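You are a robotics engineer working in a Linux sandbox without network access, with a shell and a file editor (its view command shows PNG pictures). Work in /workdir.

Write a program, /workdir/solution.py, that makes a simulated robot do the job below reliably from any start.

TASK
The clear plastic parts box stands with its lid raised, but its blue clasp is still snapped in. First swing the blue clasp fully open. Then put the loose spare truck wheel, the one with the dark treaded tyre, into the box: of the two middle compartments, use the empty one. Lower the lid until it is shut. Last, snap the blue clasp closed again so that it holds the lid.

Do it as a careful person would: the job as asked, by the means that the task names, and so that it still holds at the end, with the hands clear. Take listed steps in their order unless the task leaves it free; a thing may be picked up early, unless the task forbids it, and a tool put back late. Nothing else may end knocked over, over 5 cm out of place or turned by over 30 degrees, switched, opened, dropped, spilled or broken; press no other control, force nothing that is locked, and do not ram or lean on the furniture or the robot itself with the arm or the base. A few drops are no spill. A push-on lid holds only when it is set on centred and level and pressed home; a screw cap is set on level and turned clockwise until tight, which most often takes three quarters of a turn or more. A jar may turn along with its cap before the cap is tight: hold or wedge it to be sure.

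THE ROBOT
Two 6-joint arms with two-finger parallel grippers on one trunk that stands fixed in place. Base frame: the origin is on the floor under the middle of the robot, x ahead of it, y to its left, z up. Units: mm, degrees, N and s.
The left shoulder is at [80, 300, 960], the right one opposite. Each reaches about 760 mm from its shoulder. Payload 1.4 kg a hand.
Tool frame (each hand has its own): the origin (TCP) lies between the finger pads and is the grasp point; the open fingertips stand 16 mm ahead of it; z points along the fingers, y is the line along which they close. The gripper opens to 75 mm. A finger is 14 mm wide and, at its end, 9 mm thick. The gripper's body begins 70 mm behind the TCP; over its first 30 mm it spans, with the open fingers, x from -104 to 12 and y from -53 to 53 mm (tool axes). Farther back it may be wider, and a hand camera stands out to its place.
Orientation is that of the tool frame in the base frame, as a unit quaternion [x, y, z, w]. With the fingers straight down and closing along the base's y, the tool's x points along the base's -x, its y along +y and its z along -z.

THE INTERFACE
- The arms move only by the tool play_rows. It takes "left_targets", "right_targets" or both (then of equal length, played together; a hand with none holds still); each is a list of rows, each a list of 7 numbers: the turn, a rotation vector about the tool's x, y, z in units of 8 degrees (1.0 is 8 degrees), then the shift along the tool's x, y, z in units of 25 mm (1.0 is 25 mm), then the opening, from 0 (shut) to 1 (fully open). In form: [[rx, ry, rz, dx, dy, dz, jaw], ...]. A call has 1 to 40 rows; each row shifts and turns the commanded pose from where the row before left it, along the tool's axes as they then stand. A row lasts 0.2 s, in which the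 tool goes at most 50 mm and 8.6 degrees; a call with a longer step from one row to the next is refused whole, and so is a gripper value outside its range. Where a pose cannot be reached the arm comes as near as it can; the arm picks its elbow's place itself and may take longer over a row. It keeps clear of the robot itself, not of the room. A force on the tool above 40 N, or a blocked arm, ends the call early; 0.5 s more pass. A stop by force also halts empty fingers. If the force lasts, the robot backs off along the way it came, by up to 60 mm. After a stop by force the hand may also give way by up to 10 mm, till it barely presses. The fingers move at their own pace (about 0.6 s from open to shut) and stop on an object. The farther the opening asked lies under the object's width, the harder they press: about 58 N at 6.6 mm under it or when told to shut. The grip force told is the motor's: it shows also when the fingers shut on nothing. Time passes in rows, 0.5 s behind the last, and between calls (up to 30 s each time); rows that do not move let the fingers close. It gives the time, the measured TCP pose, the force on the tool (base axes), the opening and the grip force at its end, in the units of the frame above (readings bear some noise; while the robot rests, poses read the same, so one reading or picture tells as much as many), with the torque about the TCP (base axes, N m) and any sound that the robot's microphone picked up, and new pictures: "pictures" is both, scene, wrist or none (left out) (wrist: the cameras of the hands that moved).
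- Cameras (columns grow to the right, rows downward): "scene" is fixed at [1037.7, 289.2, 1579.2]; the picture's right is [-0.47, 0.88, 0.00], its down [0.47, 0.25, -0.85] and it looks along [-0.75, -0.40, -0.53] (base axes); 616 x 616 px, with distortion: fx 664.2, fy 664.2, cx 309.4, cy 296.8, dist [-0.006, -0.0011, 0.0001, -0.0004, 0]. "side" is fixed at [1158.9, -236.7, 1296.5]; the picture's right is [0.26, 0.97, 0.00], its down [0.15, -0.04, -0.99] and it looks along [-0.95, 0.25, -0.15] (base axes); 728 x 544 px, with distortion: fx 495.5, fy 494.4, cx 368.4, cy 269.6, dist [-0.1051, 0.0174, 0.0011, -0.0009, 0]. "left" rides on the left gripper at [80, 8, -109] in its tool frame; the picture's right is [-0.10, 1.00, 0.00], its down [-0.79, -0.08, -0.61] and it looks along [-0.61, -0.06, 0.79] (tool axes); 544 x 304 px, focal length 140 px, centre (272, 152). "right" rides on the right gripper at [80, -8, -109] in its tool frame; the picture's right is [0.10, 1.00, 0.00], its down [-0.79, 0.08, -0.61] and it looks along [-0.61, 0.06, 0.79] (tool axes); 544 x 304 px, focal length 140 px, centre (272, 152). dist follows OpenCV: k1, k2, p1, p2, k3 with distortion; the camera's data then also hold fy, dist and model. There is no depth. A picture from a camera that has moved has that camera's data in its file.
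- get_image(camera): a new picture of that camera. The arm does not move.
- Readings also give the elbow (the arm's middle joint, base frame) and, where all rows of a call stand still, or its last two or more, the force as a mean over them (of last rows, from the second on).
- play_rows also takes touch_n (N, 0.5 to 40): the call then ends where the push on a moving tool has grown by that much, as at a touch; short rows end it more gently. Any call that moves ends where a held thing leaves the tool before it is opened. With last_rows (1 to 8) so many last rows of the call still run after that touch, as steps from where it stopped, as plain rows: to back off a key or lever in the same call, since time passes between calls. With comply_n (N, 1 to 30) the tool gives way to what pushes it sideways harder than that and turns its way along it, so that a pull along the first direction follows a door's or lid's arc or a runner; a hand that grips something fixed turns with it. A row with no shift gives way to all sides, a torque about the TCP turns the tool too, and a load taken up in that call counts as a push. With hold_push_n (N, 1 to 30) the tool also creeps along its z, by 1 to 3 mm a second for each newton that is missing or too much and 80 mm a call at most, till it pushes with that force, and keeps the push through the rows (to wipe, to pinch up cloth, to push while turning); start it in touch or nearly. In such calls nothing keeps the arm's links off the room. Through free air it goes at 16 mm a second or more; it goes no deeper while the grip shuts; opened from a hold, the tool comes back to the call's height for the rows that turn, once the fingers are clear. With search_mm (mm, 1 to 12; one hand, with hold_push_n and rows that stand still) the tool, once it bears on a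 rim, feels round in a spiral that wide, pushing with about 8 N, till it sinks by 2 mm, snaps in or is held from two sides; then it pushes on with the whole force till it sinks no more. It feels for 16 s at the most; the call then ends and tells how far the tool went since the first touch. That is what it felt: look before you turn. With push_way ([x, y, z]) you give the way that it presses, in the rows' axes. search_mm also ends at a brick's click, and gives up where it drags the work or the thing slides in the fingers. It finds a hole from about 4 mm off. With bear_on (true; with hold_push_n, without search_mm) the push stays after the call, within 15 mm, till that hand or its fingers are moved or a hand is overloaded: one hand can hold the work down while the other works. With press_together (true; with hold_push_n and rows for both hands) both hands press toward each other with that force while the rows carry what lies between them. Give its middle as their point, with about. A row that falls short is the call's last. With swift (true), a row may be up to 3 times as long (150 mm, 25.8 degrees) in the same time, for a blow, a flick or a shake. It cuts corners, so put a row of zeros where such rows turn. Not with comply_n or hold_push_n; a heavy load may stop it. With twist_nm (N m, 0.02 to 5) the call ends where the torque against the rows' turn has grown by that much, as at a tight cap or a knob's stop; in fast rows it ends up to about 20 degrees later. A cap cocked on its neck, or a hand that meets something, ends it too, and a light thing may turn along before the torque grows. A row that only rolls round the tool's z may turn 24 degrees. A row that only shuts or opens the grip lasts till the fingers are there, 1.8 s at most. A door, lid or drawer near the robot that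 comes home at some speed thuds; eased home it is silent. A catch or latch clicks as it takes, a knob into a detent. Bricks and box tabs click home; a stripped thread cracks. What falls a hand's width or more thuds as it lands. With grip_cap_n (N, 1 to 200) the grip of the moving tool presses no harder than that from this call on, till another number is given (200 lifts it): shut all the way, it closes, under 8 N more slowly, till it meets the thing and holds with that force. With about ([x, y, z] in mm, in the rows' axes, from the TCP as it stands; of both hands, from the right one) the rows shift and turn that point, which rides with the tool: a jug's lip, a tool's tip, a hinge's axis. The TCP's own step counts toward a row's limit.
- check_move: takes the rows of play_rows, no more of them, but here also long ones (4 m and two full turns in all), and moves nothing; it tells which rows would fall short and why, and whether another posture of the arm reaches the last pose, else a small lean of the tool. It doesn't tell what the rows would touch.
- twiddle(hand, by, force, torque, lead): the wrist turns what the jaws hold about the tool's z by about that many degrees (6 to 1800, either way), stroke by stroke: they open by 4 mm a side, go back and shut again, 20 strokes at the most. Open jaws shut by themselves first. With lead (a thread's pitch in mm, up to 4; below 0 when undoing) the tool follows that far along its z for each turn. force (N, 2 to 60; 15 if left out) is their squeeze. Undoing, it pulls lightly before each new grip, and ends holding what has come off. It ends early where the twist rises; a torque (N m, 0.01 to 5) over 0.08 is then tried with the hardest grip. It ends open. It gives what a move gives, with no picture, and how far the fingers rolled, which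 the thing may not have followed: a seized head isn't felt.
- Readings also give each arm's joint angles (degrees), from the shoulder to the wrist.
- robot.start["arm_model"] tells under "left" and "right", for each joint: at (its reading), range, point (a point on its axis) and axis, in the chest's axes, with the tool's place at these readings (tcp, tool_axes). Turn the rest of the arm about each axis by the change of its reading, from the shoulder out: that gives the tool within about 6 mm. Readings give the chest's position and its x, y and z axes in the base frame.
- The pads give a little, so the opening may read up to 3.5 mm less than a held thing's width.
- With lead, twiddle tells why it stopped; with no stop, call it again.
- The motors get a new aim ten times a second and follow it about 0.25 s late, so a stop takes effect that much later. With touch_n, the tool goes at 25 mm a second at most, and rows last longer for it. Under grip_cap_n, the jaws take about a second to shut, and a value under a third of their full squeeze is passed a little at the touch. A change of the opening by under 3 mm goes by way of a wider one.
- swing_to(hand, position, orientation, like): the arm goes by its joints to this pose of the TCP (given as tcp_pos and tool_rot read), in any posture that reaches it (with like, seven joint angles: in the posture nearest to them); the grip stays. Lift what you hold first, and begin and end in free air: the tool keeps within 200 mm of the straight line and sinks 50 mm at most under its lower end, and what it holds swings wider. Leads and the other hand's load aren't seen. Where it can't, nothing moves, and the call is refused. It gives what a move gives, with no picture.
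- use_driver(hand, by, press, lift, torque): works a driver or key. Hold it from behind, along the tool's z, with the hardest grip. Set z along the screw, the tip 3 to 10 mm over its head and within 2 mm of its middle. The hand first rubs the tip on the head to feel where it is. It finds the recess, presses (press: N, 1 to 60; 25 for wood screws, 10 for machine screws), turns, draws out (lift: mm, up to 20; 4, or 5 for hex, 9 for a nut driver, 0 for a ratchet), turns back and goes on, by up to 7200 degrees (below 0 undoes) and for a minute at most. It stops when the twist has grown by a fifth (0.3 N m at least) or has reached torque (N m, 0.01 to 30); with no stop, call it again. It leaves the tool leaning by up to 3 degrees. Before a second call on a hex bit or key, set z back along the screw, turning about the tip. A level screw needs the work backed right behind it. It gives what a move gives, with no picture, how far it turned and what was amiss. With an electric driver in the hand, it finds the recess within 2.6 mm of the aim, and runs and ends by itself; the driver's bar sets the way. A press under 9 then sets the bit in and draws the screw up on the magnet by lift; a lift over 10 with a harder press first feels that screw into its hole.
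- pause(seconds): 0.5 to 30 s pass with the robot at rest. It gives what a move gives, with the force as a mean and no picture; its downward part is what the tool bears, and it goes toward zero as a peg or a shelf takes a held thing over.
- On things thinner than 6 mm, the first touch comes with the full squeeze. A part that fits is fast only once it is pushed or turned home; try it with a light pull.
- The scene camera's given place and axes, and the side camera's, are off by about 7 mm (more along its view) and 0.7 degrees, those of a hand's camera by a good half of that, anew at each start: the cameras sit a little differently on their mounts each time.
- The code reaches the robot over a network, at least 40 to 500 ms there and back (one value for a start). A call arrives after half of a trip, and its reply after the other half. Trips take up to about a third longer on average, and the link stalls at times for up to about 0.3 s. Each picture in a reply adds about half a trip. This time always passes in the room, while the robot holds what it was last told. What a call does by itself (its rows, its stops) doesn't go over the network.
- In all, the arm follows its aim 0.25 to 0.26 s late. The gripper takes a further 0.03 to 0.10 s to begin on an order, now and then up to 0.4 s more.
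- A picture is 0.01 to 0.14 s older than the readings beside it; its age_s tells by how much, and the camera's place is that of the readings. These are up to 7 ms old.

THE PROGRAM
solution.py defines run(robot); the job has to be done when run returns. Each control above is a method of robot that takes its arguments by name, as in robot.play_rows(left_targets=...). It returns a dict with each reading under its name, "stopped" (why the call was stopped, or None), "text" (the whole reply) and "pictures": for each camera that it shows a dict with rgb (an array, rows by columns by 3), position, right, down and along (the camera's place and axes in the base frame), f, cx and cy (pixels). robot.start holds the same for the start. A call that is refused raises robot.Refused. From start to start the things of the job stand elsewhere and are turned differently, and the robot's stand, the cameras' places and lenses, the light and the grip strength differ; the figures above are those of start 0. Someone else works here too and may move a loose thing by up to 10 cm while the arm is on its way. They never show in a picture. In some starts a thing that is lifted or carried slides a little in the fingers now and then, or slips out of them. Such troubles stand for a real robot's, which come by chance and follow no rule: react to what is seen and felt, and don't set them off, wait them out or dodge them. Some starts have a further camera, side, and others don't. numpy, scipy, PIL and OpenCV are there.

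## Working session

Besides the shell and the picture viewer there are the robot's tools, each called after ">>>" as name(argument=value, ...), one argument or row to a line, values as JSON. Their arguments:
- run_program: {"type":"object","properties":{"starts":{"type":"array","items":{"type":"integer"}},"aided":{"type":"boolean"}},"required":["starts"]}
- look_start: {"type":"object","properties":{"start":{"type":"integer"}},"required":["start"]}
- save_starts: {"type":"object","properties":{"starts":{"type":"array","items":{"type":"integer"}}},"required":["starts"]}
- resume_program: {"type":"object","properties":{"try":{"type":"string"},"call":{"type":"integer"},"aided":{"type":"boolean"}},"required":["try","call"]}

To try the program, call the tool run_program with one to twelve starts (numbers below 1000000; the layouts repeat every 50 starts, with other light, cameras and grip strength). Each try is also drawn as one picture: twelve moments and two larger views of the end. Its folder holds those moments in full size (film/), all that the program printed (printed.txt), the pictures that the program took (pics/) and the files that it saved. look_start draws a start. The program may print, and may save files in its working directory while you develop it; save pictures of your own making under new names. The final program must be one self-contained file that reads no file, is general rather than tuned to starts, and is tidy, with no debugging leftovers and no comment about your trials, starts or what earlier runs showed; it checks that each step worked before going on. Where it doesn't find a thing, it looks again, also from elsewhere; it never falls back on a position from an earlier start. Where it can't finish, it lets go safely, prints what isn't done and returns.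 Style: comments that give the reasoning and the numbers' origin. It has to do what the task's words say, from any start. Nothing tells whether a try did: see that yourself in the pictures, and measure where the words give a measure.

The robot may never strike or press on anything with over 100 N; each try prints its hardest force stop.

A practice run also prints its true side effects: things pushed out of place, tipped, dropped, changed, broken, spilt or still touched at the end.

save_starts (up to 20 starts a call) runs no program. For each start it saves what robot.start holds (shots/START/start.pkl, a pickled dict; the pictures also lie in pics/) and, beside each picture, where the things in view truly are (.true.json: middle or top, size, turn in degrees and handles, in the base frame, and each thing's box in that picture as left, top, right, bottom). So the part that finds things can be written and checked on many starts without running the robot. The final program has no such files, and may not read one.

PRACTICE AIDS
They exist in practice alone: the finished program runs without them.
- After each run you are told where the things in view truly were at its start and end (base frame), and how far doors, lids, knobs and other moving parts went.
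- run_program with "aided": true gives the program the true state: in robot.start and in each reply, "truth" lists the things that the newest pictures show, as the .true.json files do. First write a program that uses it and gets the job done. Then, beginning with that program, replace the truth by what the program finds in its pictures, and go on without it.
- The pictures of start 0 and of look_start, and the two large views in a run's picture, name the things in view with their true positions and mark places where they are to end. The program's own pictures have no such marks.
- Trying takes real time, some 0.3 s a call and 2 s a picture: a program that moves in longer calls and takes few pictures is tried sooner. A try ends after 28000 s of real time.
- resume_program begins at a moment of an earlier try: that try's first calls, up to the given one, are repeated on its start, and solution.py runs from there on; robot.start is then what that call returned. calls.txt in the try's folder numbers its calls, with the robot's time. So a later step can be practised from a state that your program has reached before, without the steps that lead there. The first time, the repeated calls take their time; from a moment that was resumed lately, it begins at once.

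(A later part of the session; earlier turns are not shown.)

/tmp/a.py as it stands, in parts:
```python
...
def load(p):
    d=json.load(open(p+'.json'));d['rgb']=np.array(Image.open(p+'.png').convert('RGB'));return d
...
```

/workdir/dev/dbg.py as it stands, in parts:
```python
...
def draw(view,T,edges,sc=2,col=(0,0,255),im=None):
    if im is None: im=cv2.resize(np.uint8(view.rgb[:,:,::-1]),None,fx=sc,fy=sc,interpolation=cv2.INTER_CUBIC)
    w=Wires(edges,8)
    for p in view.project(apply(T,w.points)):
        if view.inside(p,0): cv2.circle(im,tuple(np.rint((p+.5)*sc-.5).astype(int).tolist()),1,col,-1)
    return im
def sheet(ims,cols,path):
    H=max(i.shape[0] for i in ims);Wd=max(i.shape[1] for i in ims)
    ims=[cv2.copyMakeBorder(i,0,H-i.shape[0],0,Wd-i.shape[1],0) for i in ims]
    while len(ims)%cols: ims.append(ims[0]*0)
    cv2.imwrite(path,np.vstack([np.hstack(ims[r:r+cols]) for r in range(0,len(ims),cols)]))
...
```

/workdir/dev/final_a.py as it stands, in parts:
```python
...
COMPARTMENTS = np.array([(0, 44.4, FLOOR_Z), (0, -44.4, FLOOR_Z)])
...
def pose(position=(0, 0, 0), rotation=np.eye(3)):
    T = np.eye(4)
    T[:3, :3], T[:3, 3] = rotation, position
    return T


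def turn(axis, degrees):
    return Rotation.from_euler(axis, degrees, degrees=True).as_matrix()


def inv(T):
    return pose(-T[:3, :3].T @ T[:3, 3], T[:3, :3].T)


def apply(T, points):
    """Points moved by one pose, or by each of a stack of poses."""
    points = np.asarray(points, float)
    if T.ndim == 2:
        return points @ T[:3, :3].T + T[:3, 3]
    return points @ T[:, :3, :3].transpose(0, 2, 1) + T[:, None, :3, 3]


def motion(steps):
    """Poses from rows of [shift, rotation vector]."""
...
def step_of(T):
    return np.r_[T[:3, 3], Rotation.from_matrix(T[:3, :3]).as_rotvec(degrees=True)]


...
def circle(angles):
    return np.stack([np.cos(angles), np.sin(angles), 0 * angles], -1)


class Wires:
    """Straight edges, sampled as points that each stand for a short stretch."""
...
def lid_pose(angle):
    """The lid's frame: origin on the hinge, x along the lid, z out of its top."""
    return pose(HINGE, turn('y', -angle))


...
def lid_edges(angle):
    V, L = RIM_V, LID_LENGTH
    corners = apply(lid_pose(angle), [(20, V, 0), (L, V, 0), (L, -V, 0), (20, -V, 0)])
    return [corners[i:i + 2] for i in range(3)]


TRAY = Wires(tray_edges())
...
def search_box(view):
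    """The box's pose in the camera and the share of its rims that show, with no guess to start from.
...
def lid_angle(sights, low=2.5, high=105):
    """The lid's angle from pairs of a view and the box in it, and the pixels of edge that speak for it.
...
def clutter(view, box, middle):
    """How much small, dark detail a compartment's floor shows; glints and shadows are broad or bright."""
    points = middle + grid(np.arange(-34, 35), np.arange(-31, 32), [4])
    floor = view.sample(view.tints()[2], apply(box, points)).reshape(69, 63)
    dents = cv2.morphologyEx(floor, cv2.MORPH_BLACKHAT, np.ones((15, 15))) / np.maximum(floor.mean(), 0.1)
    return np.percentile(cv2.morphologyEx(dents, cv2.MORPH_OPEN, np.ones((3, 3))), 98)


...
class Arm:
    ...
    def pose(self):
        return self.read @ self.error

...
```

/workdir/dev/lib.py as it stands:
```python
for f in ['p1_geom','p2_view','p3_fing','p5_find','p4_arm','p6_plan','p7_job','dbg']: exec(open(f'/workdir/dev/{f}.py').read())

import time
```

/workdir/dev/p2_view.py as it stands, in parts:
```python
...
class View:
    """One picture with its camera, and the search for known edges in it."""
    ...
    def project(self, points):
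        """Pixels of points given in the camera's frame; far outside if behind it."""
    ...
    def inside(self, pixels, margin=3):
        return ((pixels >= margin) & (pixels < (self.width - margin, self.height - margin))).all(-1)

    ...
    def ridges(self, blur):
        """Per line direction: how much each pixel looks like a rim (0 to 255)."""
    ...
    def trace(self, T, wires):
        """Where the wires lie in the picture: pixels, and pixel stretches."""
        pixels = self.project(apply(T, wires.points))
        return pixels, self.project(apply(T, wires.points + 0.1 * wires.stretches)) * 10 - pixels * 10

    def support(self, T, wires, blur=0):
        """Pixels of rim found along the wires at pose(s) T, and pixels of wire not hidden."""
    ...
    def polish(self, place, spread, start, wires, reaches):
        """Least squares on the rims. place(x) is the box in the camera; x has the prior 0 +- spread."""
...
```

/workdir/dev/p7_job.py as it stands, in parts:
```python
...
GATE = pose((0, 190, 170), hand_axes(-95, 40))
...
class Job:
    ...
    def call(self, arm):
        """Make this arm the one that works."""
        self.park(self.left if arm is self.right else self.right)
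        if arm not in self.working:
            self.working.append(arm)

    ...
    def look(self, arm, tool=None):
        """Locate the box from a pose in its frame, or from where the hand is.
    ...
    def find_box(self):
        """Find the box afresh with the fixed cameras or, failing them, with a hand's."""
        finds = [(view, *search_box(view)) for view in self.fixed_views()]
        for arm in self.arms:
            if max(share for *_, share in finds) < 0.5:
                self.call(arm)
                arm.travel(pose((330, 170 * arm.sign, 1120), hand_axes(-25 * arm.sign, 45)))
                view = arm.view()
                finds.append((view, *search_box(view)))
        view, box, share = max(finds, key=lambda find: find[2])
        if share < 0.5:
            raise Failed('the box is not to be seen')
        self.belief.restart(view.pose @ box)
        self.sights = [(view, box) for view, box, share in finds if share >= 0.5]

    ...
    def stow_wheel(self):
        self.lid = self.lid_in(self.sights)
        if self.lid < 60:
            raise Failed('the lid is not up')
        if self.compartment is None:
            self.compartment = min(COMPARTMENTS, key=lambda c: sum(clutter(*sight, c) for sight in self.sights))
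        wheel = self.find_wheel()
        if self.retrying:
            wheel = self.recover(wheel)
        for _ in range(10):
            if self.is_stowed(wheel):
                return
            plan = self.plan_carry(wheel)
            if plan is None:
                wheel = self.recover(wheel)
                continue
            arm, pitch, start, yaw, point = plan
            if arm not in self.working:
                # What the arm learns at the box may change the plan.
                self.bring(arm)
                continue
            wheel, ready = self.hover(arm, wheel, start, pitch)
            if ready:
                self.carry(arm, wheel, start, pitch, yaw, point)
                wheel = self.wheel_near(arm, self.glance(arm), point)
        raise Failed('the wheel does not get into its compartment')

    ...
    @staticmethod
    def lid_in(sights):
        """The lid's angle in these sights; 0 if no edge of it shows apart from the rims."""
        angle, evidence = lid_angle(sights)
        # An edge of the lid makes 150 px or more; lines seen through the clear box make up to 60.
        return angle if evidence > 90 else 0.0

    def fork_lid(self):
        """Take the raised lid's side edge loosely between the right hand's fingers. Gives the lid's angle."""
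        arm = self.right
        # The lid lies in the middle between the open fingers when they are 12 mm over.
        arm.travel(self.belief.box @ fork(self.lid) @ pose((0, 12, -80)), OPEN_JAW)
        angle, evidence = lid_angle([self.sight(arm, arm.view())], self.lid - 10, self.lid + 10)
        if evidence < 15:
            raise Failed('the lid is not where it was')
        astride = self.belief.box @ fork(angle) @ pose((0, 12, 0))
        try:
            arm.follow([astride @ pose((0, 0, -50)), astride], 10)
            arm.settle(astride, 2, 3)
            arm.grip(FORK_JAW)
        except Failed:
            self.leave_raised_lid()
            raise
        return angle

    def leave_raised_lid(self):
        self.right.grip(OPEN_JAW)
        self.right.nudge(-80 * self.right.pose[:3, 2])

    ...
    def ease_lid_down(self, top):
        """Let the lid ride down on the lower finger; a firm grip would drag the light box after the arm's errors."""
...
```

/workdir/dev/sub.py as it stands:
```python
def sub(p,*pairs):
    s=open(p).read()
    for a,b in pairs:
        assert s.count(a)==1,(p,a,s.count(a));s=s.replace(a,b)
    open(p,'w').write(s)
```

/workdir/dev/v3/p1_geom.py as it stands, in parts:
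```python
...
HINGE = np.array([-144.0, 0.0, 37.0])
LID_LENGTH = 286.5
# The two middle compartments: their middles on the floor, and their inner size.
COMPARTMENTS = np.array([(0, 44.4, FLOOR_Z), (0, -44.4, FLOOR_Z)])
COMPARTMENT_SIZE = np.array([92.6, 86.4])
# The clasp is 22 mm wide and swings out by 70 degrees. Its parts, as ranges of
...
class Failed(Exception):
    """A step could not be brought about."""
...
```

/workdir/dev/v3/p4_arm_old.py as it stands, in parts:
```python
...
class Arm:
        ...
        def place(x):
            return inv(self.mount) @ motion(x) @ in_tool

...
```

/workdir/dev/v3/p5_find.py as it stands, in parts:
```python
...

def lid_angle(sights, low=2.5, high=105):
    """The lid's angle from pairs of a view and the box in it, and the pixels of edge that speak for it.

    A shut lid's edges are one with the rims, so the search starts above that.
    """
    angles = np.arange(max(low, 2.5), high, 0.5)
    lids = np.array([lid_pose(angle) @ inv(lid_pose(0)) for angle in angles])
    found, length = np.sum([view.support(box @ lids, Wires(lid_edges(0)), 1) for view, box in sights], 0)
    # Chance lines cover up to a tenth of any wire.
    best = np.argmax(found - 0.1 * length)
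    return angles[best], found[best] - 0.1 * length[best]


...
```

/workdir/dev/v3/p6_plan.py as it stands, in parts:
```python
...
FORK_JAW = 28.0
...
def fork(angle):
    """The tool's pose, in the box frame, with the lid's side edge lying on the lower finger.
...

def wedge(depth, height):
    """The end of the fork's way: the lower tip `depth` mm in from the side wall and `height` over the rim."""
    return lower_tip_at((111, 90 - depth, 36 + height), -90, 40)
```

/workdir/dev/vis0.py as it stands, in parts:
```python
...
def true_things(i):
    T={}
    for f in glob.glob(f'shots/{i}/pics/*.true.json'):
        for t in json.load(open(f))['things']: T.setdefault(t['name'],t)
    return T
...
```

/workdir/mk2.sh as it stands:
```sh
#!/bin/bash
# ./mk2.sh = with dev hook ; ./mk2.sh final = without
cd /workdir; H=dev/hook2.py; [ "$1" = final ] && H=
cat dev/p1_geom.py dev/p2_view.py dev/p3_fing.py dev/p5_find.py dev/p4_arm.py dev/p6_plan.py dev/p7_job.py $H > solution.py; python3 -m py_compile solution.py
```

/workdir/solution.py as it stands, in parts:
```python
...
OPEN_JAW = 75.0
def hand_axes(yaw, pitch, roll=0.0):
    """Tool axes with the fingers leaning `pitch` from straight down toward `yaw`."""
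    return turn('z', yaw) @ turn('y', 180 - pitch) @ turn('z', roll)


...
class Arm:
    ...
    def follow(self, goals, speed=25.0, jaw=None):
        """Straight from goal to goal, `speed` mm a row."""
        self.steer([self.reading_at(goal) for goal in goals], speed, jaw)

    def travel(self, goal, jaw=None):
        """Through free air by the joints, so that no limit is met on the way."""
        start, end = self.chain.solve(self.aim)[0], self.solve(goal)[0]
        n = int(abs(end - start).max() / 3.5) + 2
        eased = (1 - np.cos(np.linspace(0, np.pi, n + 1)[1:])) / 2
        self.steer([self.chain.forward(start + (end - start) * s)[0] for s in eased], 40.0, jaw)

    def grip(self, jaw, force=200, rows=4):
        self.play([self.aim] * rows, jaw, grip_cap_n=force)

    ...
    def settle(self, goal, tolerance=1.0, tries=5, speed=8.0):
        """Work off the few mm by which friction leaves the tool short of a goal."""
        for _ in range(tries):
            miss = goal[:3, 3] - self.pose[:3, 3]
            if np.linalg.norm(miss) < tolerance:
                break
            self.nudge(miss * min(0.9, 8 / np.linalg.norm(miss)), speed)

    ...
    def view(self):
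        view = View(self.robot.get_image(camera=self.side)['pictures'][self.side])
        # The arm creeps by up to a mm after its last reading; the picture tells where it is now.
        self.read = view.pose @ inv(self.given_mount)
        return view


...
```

```bash
cd /workdir; cat > dev/t_shots2.py <<'E'
import sys,os
exec(open('dev/lib.py').read())
if sys.argv[1]=='old': balanced=lambda rgb:rgb.astype(np.float32)
R={}
for s in sorted(os.listdir('shots'),key=int):
    st=pickle.load(open(f'shots/{s}/start.pkl','rb'));T=true_things(s);b=T['clear parts box'];B=pose([*b['centre'][:2],860],turn('z',b['yaw']-90))
    for n in('scene','side'):
        if n not in st['pictures']: continue
        v=View(st['pictures'][n]);box,sh=search_box(v);W=v.pose@box;e=step_of(inv(B)@W)
        a,ev=lid_angle([(v,box)])
        R[s,n]=(sh,np.linalg.norm(e[:3]),abs(e[5]),a,ev,*(clutter(v,box,c) for c in COMPARTMENTS),box)
    pickle.dump(R,open(f'/tmp/shots_{sys.argv[1]}.pkl','wb'))
E
export OMP_NUM_THREADS=1 OPENBLAS_NUM_THREADS=1; time (python3 dev/t_shots2.py old & python3 dev/t_shots2.py new; wait)
```

```text
Still running in the background as job /tmp/bash_jobs.1000/98c5b19dbad5 (pid 4310).
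```

```bash
cd /workdir; cat > /tmp/c.py <<'E'
import pickle,numpy as np
np.set_printoptions(precision=2,suppress=True,linewidth=200)
for k in('old','new'):
    R=pickle.load(open(f'/tmp/shots_{k}.pkl','rb'))
    for n in('scene','side'):
        K=[s for s,c in R if c==n];A=np.array([R[s,n][:7] for s in K]);ok=A[:,0]>=.5
        print(k,n,len(K),'share pct',np.percentile(A[:,0],[0,2,10,50]),'not found',[(s,round(a[0],2)) for s,a in zip(K,A) if a[0]<.5],'max err',A[ok,1].max().round(),A[ok,2].max().round(1))
        print('   lid ev pct',np.percentile(A[ok,4],[0,2,10,50]).round(),'low',[(s,a[3],round(a[4])) for s,a in zip(K,A) if a[0]>=.5 and (a[4]<90 or abs(a[3]-85)>3)][:14],'clutter wrong',[s for s,a in zip(K,A) if a[0]>=.5 and a[5]>a[6]])
E
python3 /tmp/c.py | sed 's/np.float64//g'
```

```text
old scene 170 share pct [0.5  0.62 0.68 0.81] not found [('500204', (0.5))] max err 37.0 1.5
   lid ev pct [ 40.  71.  91. 166.] low [('11', (44.0), 50), ('16', (16.5), 70), ('28', (85.5), 86), ('500306', (2.5), 78), ('500612', (85.0), 89), ('500663', (85.0), 88), ('500867', (85.0), 81), ('500969', (2.5), 83), ('600032', (85.5), 72), ('600049', (86.0), 78), ('600055', (2.5), 104), ('600067', (85.0), 80), ('600082', (2.5), 86), ('600086', (85.5), 76)] clutter wrong ['31', '600024', '600088', '600107', '600118']
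old side 170 share pct [0.41 0.45 0.65 0.78] not found [('12', (0.46)), ('22', (0.45)), ('23', (0.41)), ('25', (0.41)), ('29', (0.47)), ('500765', (0.42)), ('600029', (0.49)), ('600087', (0.48)), ('600094', (0.45))] max err 50.0 1.2
   lid ev pct [ 35.  51.  81. 136.] low [('3', (86.5), 54), ('5', (85.0), 85), ('7', (85.5), 86), ('11', (85.0), 80), ('20', (87.0), 39), ('27', (85.5), 35), ('32', (85.0), 89), ('33', (85.5), 82), ('46', (85.5), 85), ('500561', (85.0), 73), ('600022', (86.0), 81), ('600023', (85.0), 71), ('600048', (85.5), 71), ('600053', (85.5), 48)] clutter wrong []
new scene 170 share pct [0.55 0.62 0.72 0.83] not found [] max err 37.0 1.5
   lid ev pct [ 37.  51.  75. 155.] low [('6', (2.5), 71), ('11', (43.5), 49), ('14', (85.0), 80), ('16', (16.5), 53), ('17', (20.0), 54), ('19', (2.5), 95), ('21', (85.5), 61), ('28', (2.5), 167), ('500204', (24.0), 79), ('500255', (2.5), 72), ('500867', (43.5), 48), ('500918', (85.0), 89), ('500969', (2.5), 87), ('600032', (2.5), 69)] clutter wrong ['31', '600024', '600071', '600088', '600107', '600118']
new side 170 share pct [0.36 0.49 0.67 0.81] not found [('22', (0.43)), ('23', (0.45)), ('500765', (0.5)), ('600029', (0.49)), ('600087', (0.49)), ('600094', (0.36))] max err 53.0 1.2
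   lid ev pct [ 27.  29.  62. 150.] low [('2', (85.5), 27), ('7', (85.0), 36), ('10', (85.0), 77), ('11', (85.5), 56), ('12', (84.5), 62), ('20', (86.5), 28), ('27', (30.0), 29), ('32', (85.0), 89), ('46', (85.5), 51), ('500969', (85.5), 27), ('600032', (85.5), 59), ('600046', (85.5), 61), ('600048', (85.5), 50), ('600053', (85.5), 61)] clutter wrong []
```

```bash
cd /workdir; cat > /tmp/d.py <<'E'
exec(open('dev/lib.py').read())
R=pickle.load(open('/tmp/shots_new.pkl','rb'));ims=[]
for s in ['11','16','17','28','500255','600024']:
    st=pickle.load(open(f'shots/{s}/start.pkl','rb'));v=View(st['pictures']['scene']);box=R[s,'scene'][7]
    px=v.project(apply(box,np.vstack([TRAY.points,Wires(lid_edges(85)).points])));lo=np.int32(px.min(0)-15).clip(0);c=(slice(lo[1],lo[1]+330),slice(lo[0],lo[0]+270))
    a=np.uint8(v.rgb.clip(0,255))[...,::-1][c];r=np.repeat(v.ridges(0).max(0)[c][...,None],3,2)
    for p in v.project(apply(box,Wires(lid_edges(85),25).points)): cv2.circle(r,tuple(np.int32(np.rint(p-lo)).tolist()),1,(0,0,255),-1)
    ims.append(np.hstack([a,r]))
sheet(ims,3,'/tmp/m3.png')
E
python3 /tmp/d.py
```

```text
(no output)
```

View /tmp/m3.png

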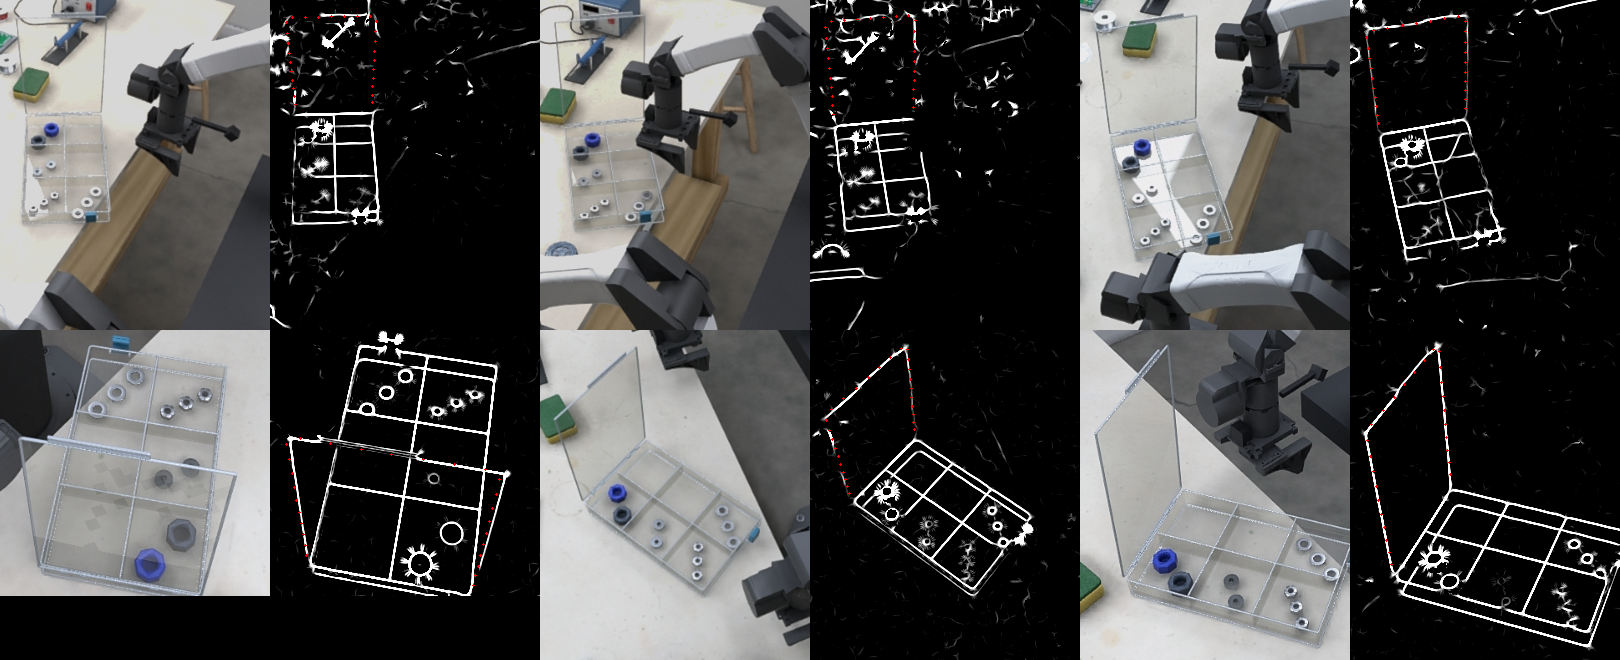

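```bash
cd /workdir; cat > dev/t_lid.py <<'E'
import sys,os
exec(open('dev/lib.py').read())
ANG=np.arange(2.5,105,.5);W=Wires(lid_edges(0));LIDS=np.array([lid_pose(a)@inv(lid_pose(0)) for a in ANG])
def curve(v,box,mask,blur,rolls):
    valid=v.valid;R=v.ridges(blur);keep=np.ones_like(valid,np.uint8)
    if mask:
        px,st=v.trace(box,TRAY)
        for p,s in zip(px[v.inside(px)],st[v.inside(px)]): cv2.line(keep,np.int32(np.rint(p-s/2)),np.int32(np.rint(p+s/2)),0,mask)
    v._ridges[blur]=R*keep;v.valid=valid&(keep>0)
    cs=[]
    for r in rolls:
        f,l=v.support(box@pose(rotation=turn('x',r))@LIDS,W,blur);cs.append(f-.1*l)
    v._ridges[blur]=R;v.valid=valid
    return np.max(cs,0)
V={'now':(0,1,[0]),'m3':(3,1,[0]),'m5':(5,1,[0]),'m5r':(5,1,[-.8,-.4,0,.4,.8]),'m5b':(5,1.8,[0]),'m3r':(3,1,[-.8,-.4,0,.4,.8])}
out=[]
if sys.argv[1]=='fixed':
    R=pickle.load(open('/tmp/shots_new.pkl','rb'))
    for (s,n),r in R.items():
        if r[0]<.5: continue
        v=View(pickle.load(open(f'shots/{s}/start.pkl','rb'))['pictures'][n])
        out.append((s,n,85,{k:curve(v,r[7],*a) for k,a in V.items()},None))
else:
    for r in sorted(glob.glob('runs/02[13]_*')):
        L=pickle.load(open(r+'/log.pkl','rb'));lid=85
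        for e in L:
            for t in e.get('truth',[]):
                if t['name']=='parts box lid': lid=t['now']
            if 'belief' in e and e.get('pictures'):
                box,cam=e['belief'];(side,p),=e['pictures'].items();T=inv(cam)@box
                at=apply(inv(box),np.array(L[e['n']-1][side+'_tcp_pos']))
                kind='gate' if side=='right' and np.linalg.norm(at-(0,190,170))<35 else 'end' if side=='right' and np.linalg.norm(at-(70,125,110))<25 else 'clasp' if side=='left' and np.linalg.norm(at-(185,50,112))<35 else None
                if not kind: continue
                v=View(p);C=pose((0,0,130));place=lambda x:C@motion(x)@inv(C)@T
                T=place(v.polish(place,np.array([2,2,2,.6,.6,.6]),np.zeros(6),TRAY,(3,2,2))[0])
                out.append((os.path.basename(r)[9:]+':%d'%e['n'],kind,lid,{k:curve(v,T,*a) for k,a in V.items()},[clutter(v,T,c) for c in COMPARTMENTS]))
pickle.dump(out,open('/tmp/lid_%s.pkl'%sys.argv[1],'wb'))
E
cat > dev/t_lid2.py <<'E'
import pickle,numpy as np
np.set_printoptions(precision=0,suppress=True,linewidth=200)
ANG=np.arange(2.5,105,.5);O=pickle.load(open('/tmp/lid_fixed.pkl','rb'))+pickle.load(open('/tmp/lid_hand.pkl','rb'))
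for kind in('scene','side','gate','clasp','end'):
  for up in(1,0):
    S=[o for o in O if o[1]==kind and (o[2]>60)==up]
    if not S: continue
    print(kind,'up' if up else 'shut',len(S))
    for k in S[0][3]:
        C=np.array([o[3][k] for o in S])
        if up:
            t=C[:,abs(ANG-85)<4].max(1);f=C[:,abs(ANG-85)>8].max(1);print('  %-4s true'%k,np.percentile(t,[0,2,10,50]),'false',np.percentile(f,[50,90,98,100]),'miss',((t<90)|(f>t)).sum(),'wrong',((f>90)&(f>t)).sum())
        else: print('  %-4s false'%k,np.percentile(C.max(1),[50,90,100]))
E
export OMP_NUM_THREADS=1 OPENBLAS_NUM_THREADS=1; time (python3 dev/t_lid.py fixed & python3 dev/t_lid.py hand; wait); python3 dev/t_lid2.py
```

```text
scene up 170
  now  true [ -8.  15.  63. 152.] false [ 42.  72. 105. 167.] miss 32 wrong 5
  m3   true [ -8.  15.  63. 150.] false [-3. 13. 22. 30.] miss 30 wrong 0
  m5   true [ -8.  15.  63. 150.] false [-7.  1.  8. 30.] miss 31 wrong 0
  m5r  true [ -2.  16.  67. 155.] false [-6.  3. 10. 42.] miss 28 wrong 0
  m5b  true [  5.  29.  94. 199.] false [ 6. 14. 22. 59.] miss 17 wrong 0
  m3r  true [ -2.  16.  67. 154.] false [ 0. 18. 27. 42.] miss 26 wrong 0
side up 164
  now  true [ -1.  27.  62. 150.] false [11. 26. 33. 38.] miss 25 wrong 0
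  m3   true [ -1.  27.  61. 146.] false [-3.  3.  5. 16.] miss 31 wrong 0
  m5   true [ -1.  27.  61. 144.] false [-3.  3.  5. 14.] miss 32 wrong 0
  m5r  true [  1.  36.  63. 149.] false [-1.  4.  7. 14.] miss 31 wrong 0
  m5b  true [  9.  50.  82. 183.] false [ 7. 13. 16. 26.] miss 19 wrong 0
  m3r  true [  1.  36.  63. 151.] false [-1.  5.  7. 16.] miss 28 wrong 0
gate up 26
  now  true [-2. -2.  1. 11.] false [ 8. 14. 21. 24.] miss 26 wrong 0
  m3   true [-2. -2.  1. 11.] false [1. 7. 7. 8.] miss 26 wrong 0
  m5   true [-2. -2.  1. 11.] false [1. 7. 7. 8.] miss 26 wrong 0
  m5r  true [-2. -2.  2. 12.] false [2. 7. 8. 9.] miss 26 wrong 0
  m5b  true [-0.  1.  8. 17.] false [10. 14. 17. 17.] miss 26 wrong 0
  m3r  true [-2. -2.  2. 12.] false [ 2.  7.  9. 10.] miss 26 wrong 0
clasp up 87
  now  true [-10.  -9.  -8.  -4.] false [25. 41. 49. 58.] miss 87 wrong 0
  m3   true [-10.  -9.  -8.  -4.] false [14. 22. 25. 27.] miss 87 wrong 0
  m5   true [-10.  -9.  -8.  -4.] false [14. 22. 25. 28.] miss 87 wrong 0
  m5r  true [-10.  -8.  -7.  -3.] false [18. 24. 27. 29.] miss 87 wrong 0
  m5b  true [-10.  -9.  -7.  -1.] false [27. 40. 43. 47.] miss 87 wrong 0
  m3r  true [-10.  -8.  -7.  -3.] false [18. 24. 27. 29.] miss 87 wrong 0
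clasp shut 35
  now  false [16. 26. 39.]
  m3   false [14. 21. 25.]
  m5   false [14. 22. 26.]
  m5r  false [19. 25. 27.]
  m5b  false [26. 41. 48.]
  m3r  false [18. 24. 26.]
end shut 7
  now  false [33. 38. 44.]
  m3   false [ 3. 11. 14.]
  m5   false [ 3. 11. 14.]
  m5r  false [ 7. 12. 16.]
  m5b  false [16. 25. 29.]
  m3r  false [ 7. 12. 16.]
real	6m38.628s
user	8m4.114s
sys	0m3.170s
```

```bash
cd /workdir; cat > /tmp/d.py <<'E'
exec(open('dev/lib.py').read())
O=pickle.load(open('/tmp/lid_hand.pkl','rb'));G=[o[0] for o in O if o[1]=='gate'];print(G)
ims=[]
for r,idx in(('023_start1010',-1),('023_start1040',-1),('023_start5037',-1)):
    L=pickle.load(open(f'runs/{r}/log.pkl','rb'));n=int([g for g in G if g.startswith(r[9:]+':')][idx].split(':')[1])
    nxt=next(e for e in L[n+1:] if e.get('pictures'))
    e=L[n];box,cam=e['belief'];v=View(e['pictures']['right']);ims.append(draw(v,inv(cam)@box,lid_edges(85),1) if 0 else np.uint8(v.rgb.clip(0,255))[...,::-1].copy())
    for p in v.project(apply(inv(cam)@box,Wires(lid_edges(85),25).points)): cv2.circle(ims[-1],tuple(np.int32(np.rint(p)).tolist()),1,(0,0,255),-1)
    ims.append(nxt['pictures']['right']['rgb'][...,::-1])
sheet([cv2.resize(i,None,fx=1.4,fy=1.4) for i in ims],2,'/tmp/m3.png')
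E
python3 /tmp/d.py; grep -h lid_angle runs/023*/dbg.txt | cut -c1-100 | head -30
```

```text
['223:10', '223:33', '223:81', '223:124', '234:78', '237:40', '237:42', '237:74', '237:100', '243:32', '243:34', '243:85', '243:130', '1010:97', '1010:125', '1013:100', '1040:96', '1040:122', '1048:111', '1048:138', '3027:81', '3027:105', '3027:107', '3027:111', '5037:107', '8031:74']
44 lid_angle (((. .) (. .) (. .))) -> (85 323) 
66 lid_angle (((. .) (. .))) -> (84.5 323) 
125 lid_angle (((. .) (. .) (. .))) -> (84.5 338) 
127 lid_angle (((. .)) 74.5 94.5) -> (85 149) 
152 lid_angle (((. .))) -> (26.5 22.2) 
156 lid_angle (((. .))) -> (18 14.2) 
169 lid_angle (((. .))) -> (14.5 12.9) 
189 lid_angle (((. .))) -> (21 14.6) 
39 lid_angle (((. .) (. .) (. .))) -> (85 271) 
65 lid_angle (((. .) (. .))) -> (84.5 292) 
100 lid_angle (((. .) (. .) (. .))) -> (84.5 285) 
102 lid_angle (((. .)) 74.5 94.5) -> (86 93.4) 
128 lid_angle (((. .))) -> (28 26.5) 
132 lid_angle (((. .))) -> (18 21.4) 
145 lid_angle (((. .))) -> (17.5 21.2) 
168 lid_angle (((. .))) -> (17.5 16.7) 
40 lid_angle (((. .) (. .) (. .))) -> (85 395) 
61 lid_angle (((. .) (. .))) -> (84.5 386) 
122 lid_angle (((. .) (. .) (. .))) -> (84.5 393) 
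124 lid_angle (((. .)) 74.5 94.5) -> (85 112) 
148 lid_angle (((. .))) -> (27 35) 
152 lid_angle (((. .))) -> (15 35.7) 
168 lid_angle (((. .))) -> (13.5 22.4) 
193 lid_angle (((. .))) -> (15 32.4) 
49 lid_angle (((. .) (. .) (. .))) -> (85 135) 
74 lid_angle (((. .) (. .))) -> (84.5 156) 
138 lid_angle (((. .) (. .) (. .))) -> (84.5 166) 
140 lid_angle (((. .)) 74.5 94.5) -> (84.5 129) 
163 lid_angle (((. .))) -> (25 35.1) 
167 lid_angle (((. .))) -> (17.5 34.6) 
```

View /tmp/m3.png

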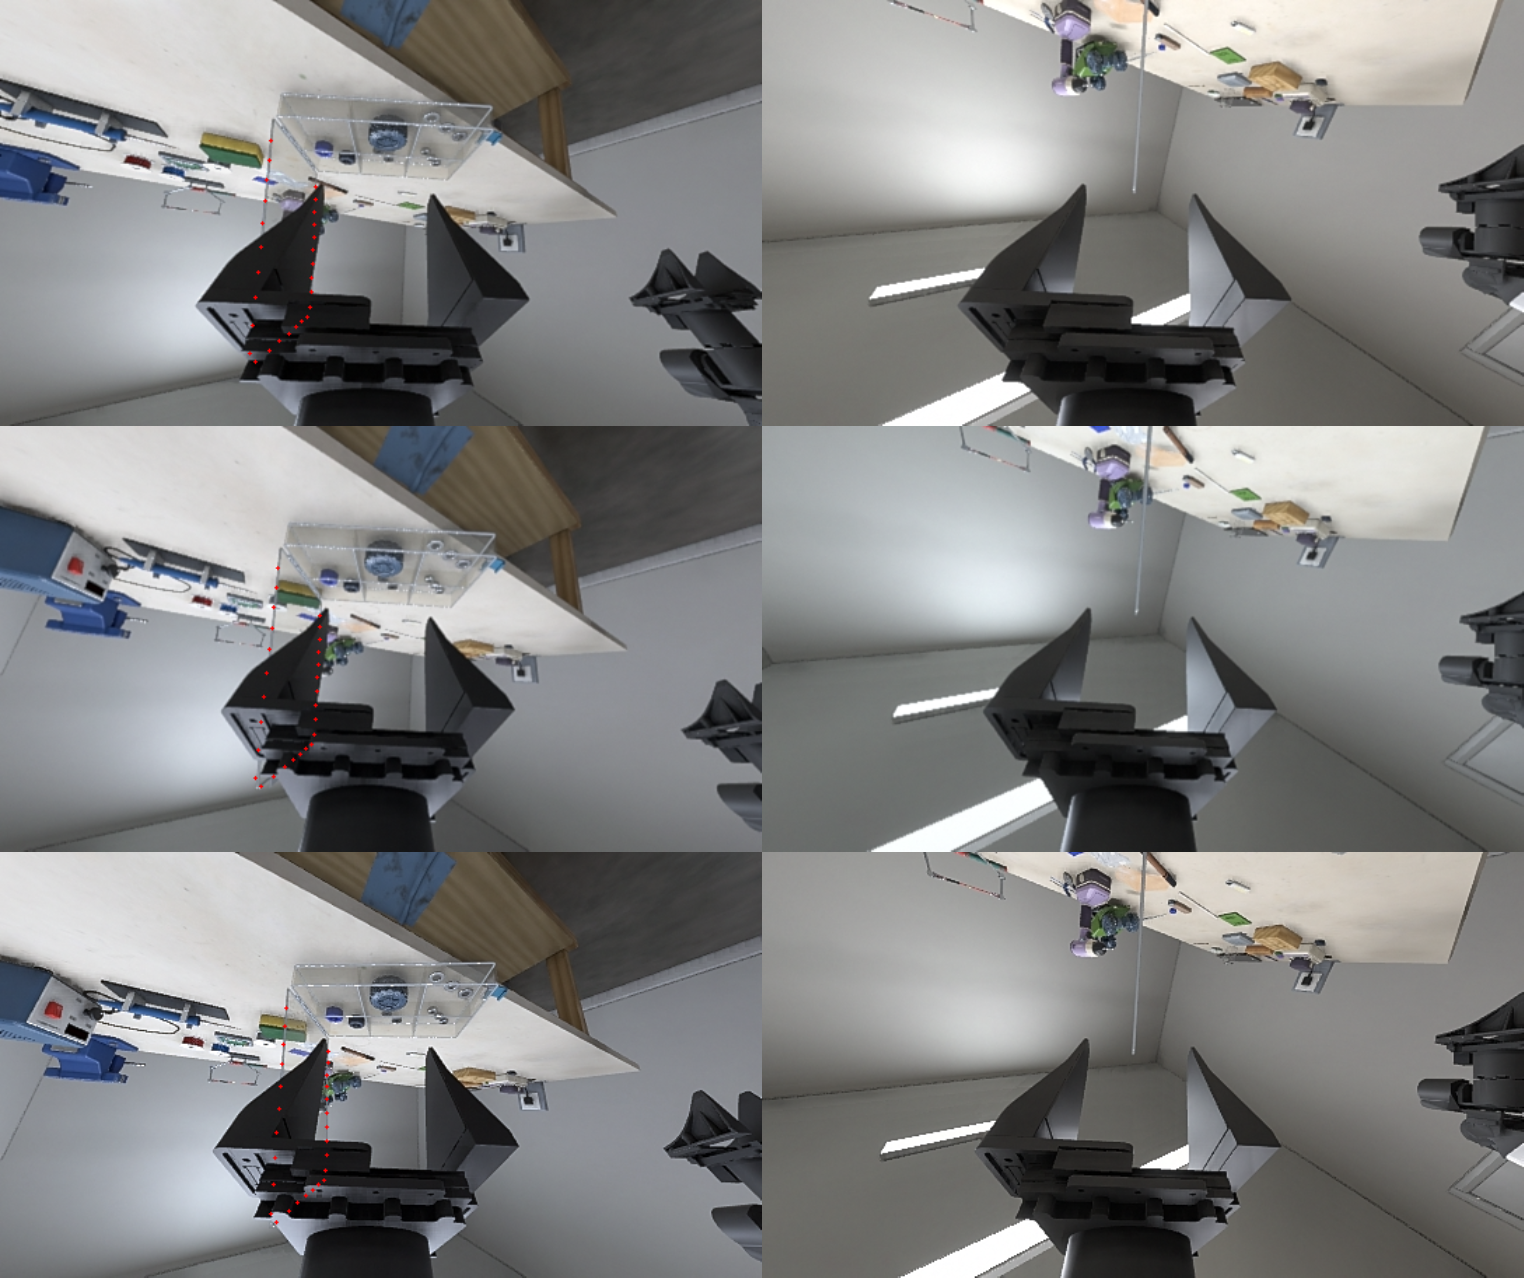

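```bash
cd /workdir; for r in runs/023*; do echo -n "$(basename $r): "; grep -h "heard" $r/dbg.txt | sed "s/ *!call//; s/{'heard'://" | cut -c1-50 | tr '\n' ';' | cut -c1-330; echo; done
cat > /tmp/e.py <<'E'
exec(open('dev/sub.py').read())
sub('dev/p7_job.py',('''        self.lid = self.lid_in(self.sights)
        if self.lid < 60:
            raise Failed('the lid is not up')
''','''        self.lid = self.lid_in(self.sights, LID_UP) or self.raised_lid(self.sights)
        if not self.lid:
            raise Failed('the lid is not up')
'''),
('''    def lid_in(sights):
        """The lid's angle in these sights; 0 if no edge of it shows apart from the rims."""
        angle, evidence = lid_angle(sights)
''','''    def lid_in(sights, low=LID_AJAR):
        """The lid's angle in these sights; 0 if no edge of it shows above the angle `low`."""
        angle, evidence = lid_angle(sights, low)
'''),
('''    def fork_lid(self):
        """Take the raised lid's side edge loosely between the right hand's fingers. Gives the lid's angle."""
        arm = self.right
        # The lid lies in the middle between the open fingers when they are 12 mm over.
        arm.travel(self.belief.box @ fork(self.lid) @ pose((0, 12, -80)), OPEN_JAW)
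        angle, evidence = lid_angle([self.sight(arm, arm.view())], self.lid - 10, self.lid + 10)
        if evidence < 15:
            raise Failed('the lid is not where it was')
        astride = self.belief.box @ fork(angle) @ pose((0, 12, 0))
        try:
            arm.follow([astride @ pose((0, 0, -50)), astride], 10)
            arm.settle(astride, 2, 3)
            arm.grip(FORK_JAW)
        except Failed:
            self.leave_raised_lid()
            raise
        return angle
''','''    def raised_lid(self, sights):
        """The lid's angle as the right hand sees it from beside its top; 0 if it is not up.

        The clear lid may all but vanish against the bench, but edge-on it is
        one long line. The other `sights` only help to decide whether it is up.
        """
        arm = self.right
        self.call(arm)
        self.look(arm, GATE)
        arm.travel(self.belief.box @ astride(self.lid or LID_UPRIGHT, 80), OPEN_JAW)
        sight = self.sight(arm, arm.view())
        angle, evidence = lid_angle([*sights, sight], LID_UP)
        # Edge-on the lid makes 90 px or more, and other lines up to 30.
        if evidence < 45:
            return 0.0
        angle, evidence = lid_angle([sight], angle - 10, angle + 10)
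        if evidence < 15:
            raise Failed('the right hand does not see the lid')
        return angle

    def fork_lid(self):
        """Take the raised lid's side edge loosely between the right hand's fingers."""
        arm, box = self.right, self.belief.box
        try:
            arm.follow([box @ astride(self.lid, 50), box @ astride(self.lid)], 10)
            arm.settle(box @ astride(self.lid), 2, 3)
            arm.grip(FORK_JAW)
        except Failed:
            self.leave_raised_lid()
            raise
'''),
('''        self.call(arm)
        self.lid = self.lid_in([*self.sights, self.sight(arm, self.look(arm, GATE))])
        if self.lid >= 60:
            self.ease_lid_down(self.fork_lid())
        self.lid = self.lid_in([self.sight(arm, self.look(arm, pose((70, 125, 110), hand_axes(-90, 35))))])
        if self.lid:
            raise Failed(f'the lid stands at {self.lid:.0f} degrees')
''','''        self.lid = self.raised_lid(self.sights)
        if self.lid:
            self.fork_lid()
            self.ease_lid_down(self.lid)
            # The lid lands with a sound. If none came, it may not have come along.
            if not arm.heard and self.raised_lid([]):
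                raise Failed('the lid is still up')
        self.lid = self.lid_in([self.sight(arm, self.look(arm, pose((70, 125, 110), hand_axes(-90, 35))))])
        if self.lid:
            raise Failed(f'the lid stands at {self.lid:.0f} degrees')
'''))
sub('dev/p6_plan.py',('''def wedge(depth''','''def astride(angle, short=0):
    """The pose with the raised lid midway between the open fingers, or `short` mm before that."""
    return fork(angle) @ pose((0, 12, -short))


def wedge(depth'''))
sub('dev/p1_geom.py',('''LID_LENGTH = 286.5
''','''LID_LENGTH = 286.5
# A lid lower than the first angle is one with the rims; lower than the second, it falls shut by itself.
LID_AJAR, LID_UP, LID_UPRIGHT = 2.5, 60.0, 85.0
'''))
sub('dev/p5_find.py',('''def lid_angle(sights, low=2.5, high=105):
    """The lid's angle from pairs of a view and the box in it, and the pixels of edge that speak for it.

    A shut lid's edges are one with the rims, so the search starts above that.
    """
    angles = np.arange(max(low, 2.5), high, 0.5)
''','''def lid_angle(sights, low, high=105):
    """The lid's angle from pairs of a view and the box in it, and the pixels of edge that speak for it."""
    angles = np.arange(low, high, 0.5)
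'''))
E
python3 /tmp/e.py; ./mk2.sh
cat > dev/hook5.py <<'E'

# ---- dev: hide the side camera
_run5=run
def run(robot):
    robot.start['pictures'].pop('side',None);assert 'side' not in robot.start['pictures']
    _run5(robot)
E
cat dev/hook5.py >> solution.py
cat dev/sumry.py
```

```text
023_start1010:  147  'thud'}; 185  'click'};

023_start1013:  123  'thud'}; 162  'click'};

023_start1040:  144  'thud'}; 189  'click'};

023_start1048:  158  'thud'}; 203  'click'};

023_start2003: 
023_start3027:  133  'thud'}; 176  'click'};

023_start5037:  130  'thud'}; 170  'click'};

023_start8031:  100  'thud'}; 141  'click'};

# sumry.py run-prefix : one line per try
import glob,re,sys,pickle
for d in sorted(glob.glob(f'/workdir/runs/{sys.argv[1]}*')):
    t=open(d+'/dbg.txt').read();L=t.splitlines()
    g=lambda k:[l for l in L if k in l]
    cl=[re.search(r'-> \((\S+) (\S+)\)',l).groups() for l in g(' clasp_angle ')]
    lid=[re.search(r'-> \((\S+) (\S+)\)',l).groups() for l in g(' lid_angle ')]
    ob=[l.split() for l in g(' obs ')];sh=[max(float(x.split(':')[1]) for x in o[4].split('/')) for o in ob if o[3]=='1']
    print(d.split('/')[-1],'clasp',' '.join(a for a,b in cl),'m%.2f'%min([float(b) for a,b in cl] or [0]),'lid',' '.join('%s:%.0f'%(a,float(b)) for a,b in lid),
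      'obs %d/%d %.2f'%(len(sh),len(ob),min(sh or [0])),'plan',[re.search(r'-> \((\S+ \S+)',l).group(1) for l in g(' plan_carry ') if '->' in l],
      [re.sub(r"[{}':]|heard",'',l[9:]).strip()[:70] for l in g('!call')])
```

```bash
cd /workdir; cat > /tmp/e.py <<'E'
exec(open('dev/sub.py').read())
sub('dev/p7_job.py',('astride(self.lid or LID_UPRIGHT, 80)','astride(85, 80)'))
sub('dev/p1_geom.py',('LID_AJAR, LID_UP, LID_UPRIGHT = 2.5, 60.0, 85.0','LID_AJAR, LID_UP = 2.5, 60.0'))
E
python3 /tmp/e.py; ./mk2.sh; cat dev/hook5.py >> solution.py; rm -rf runs/022_*/pics runs/022_*/log.pkl; rm -f /tmp/set.pkl
```

```text
(no output)
```

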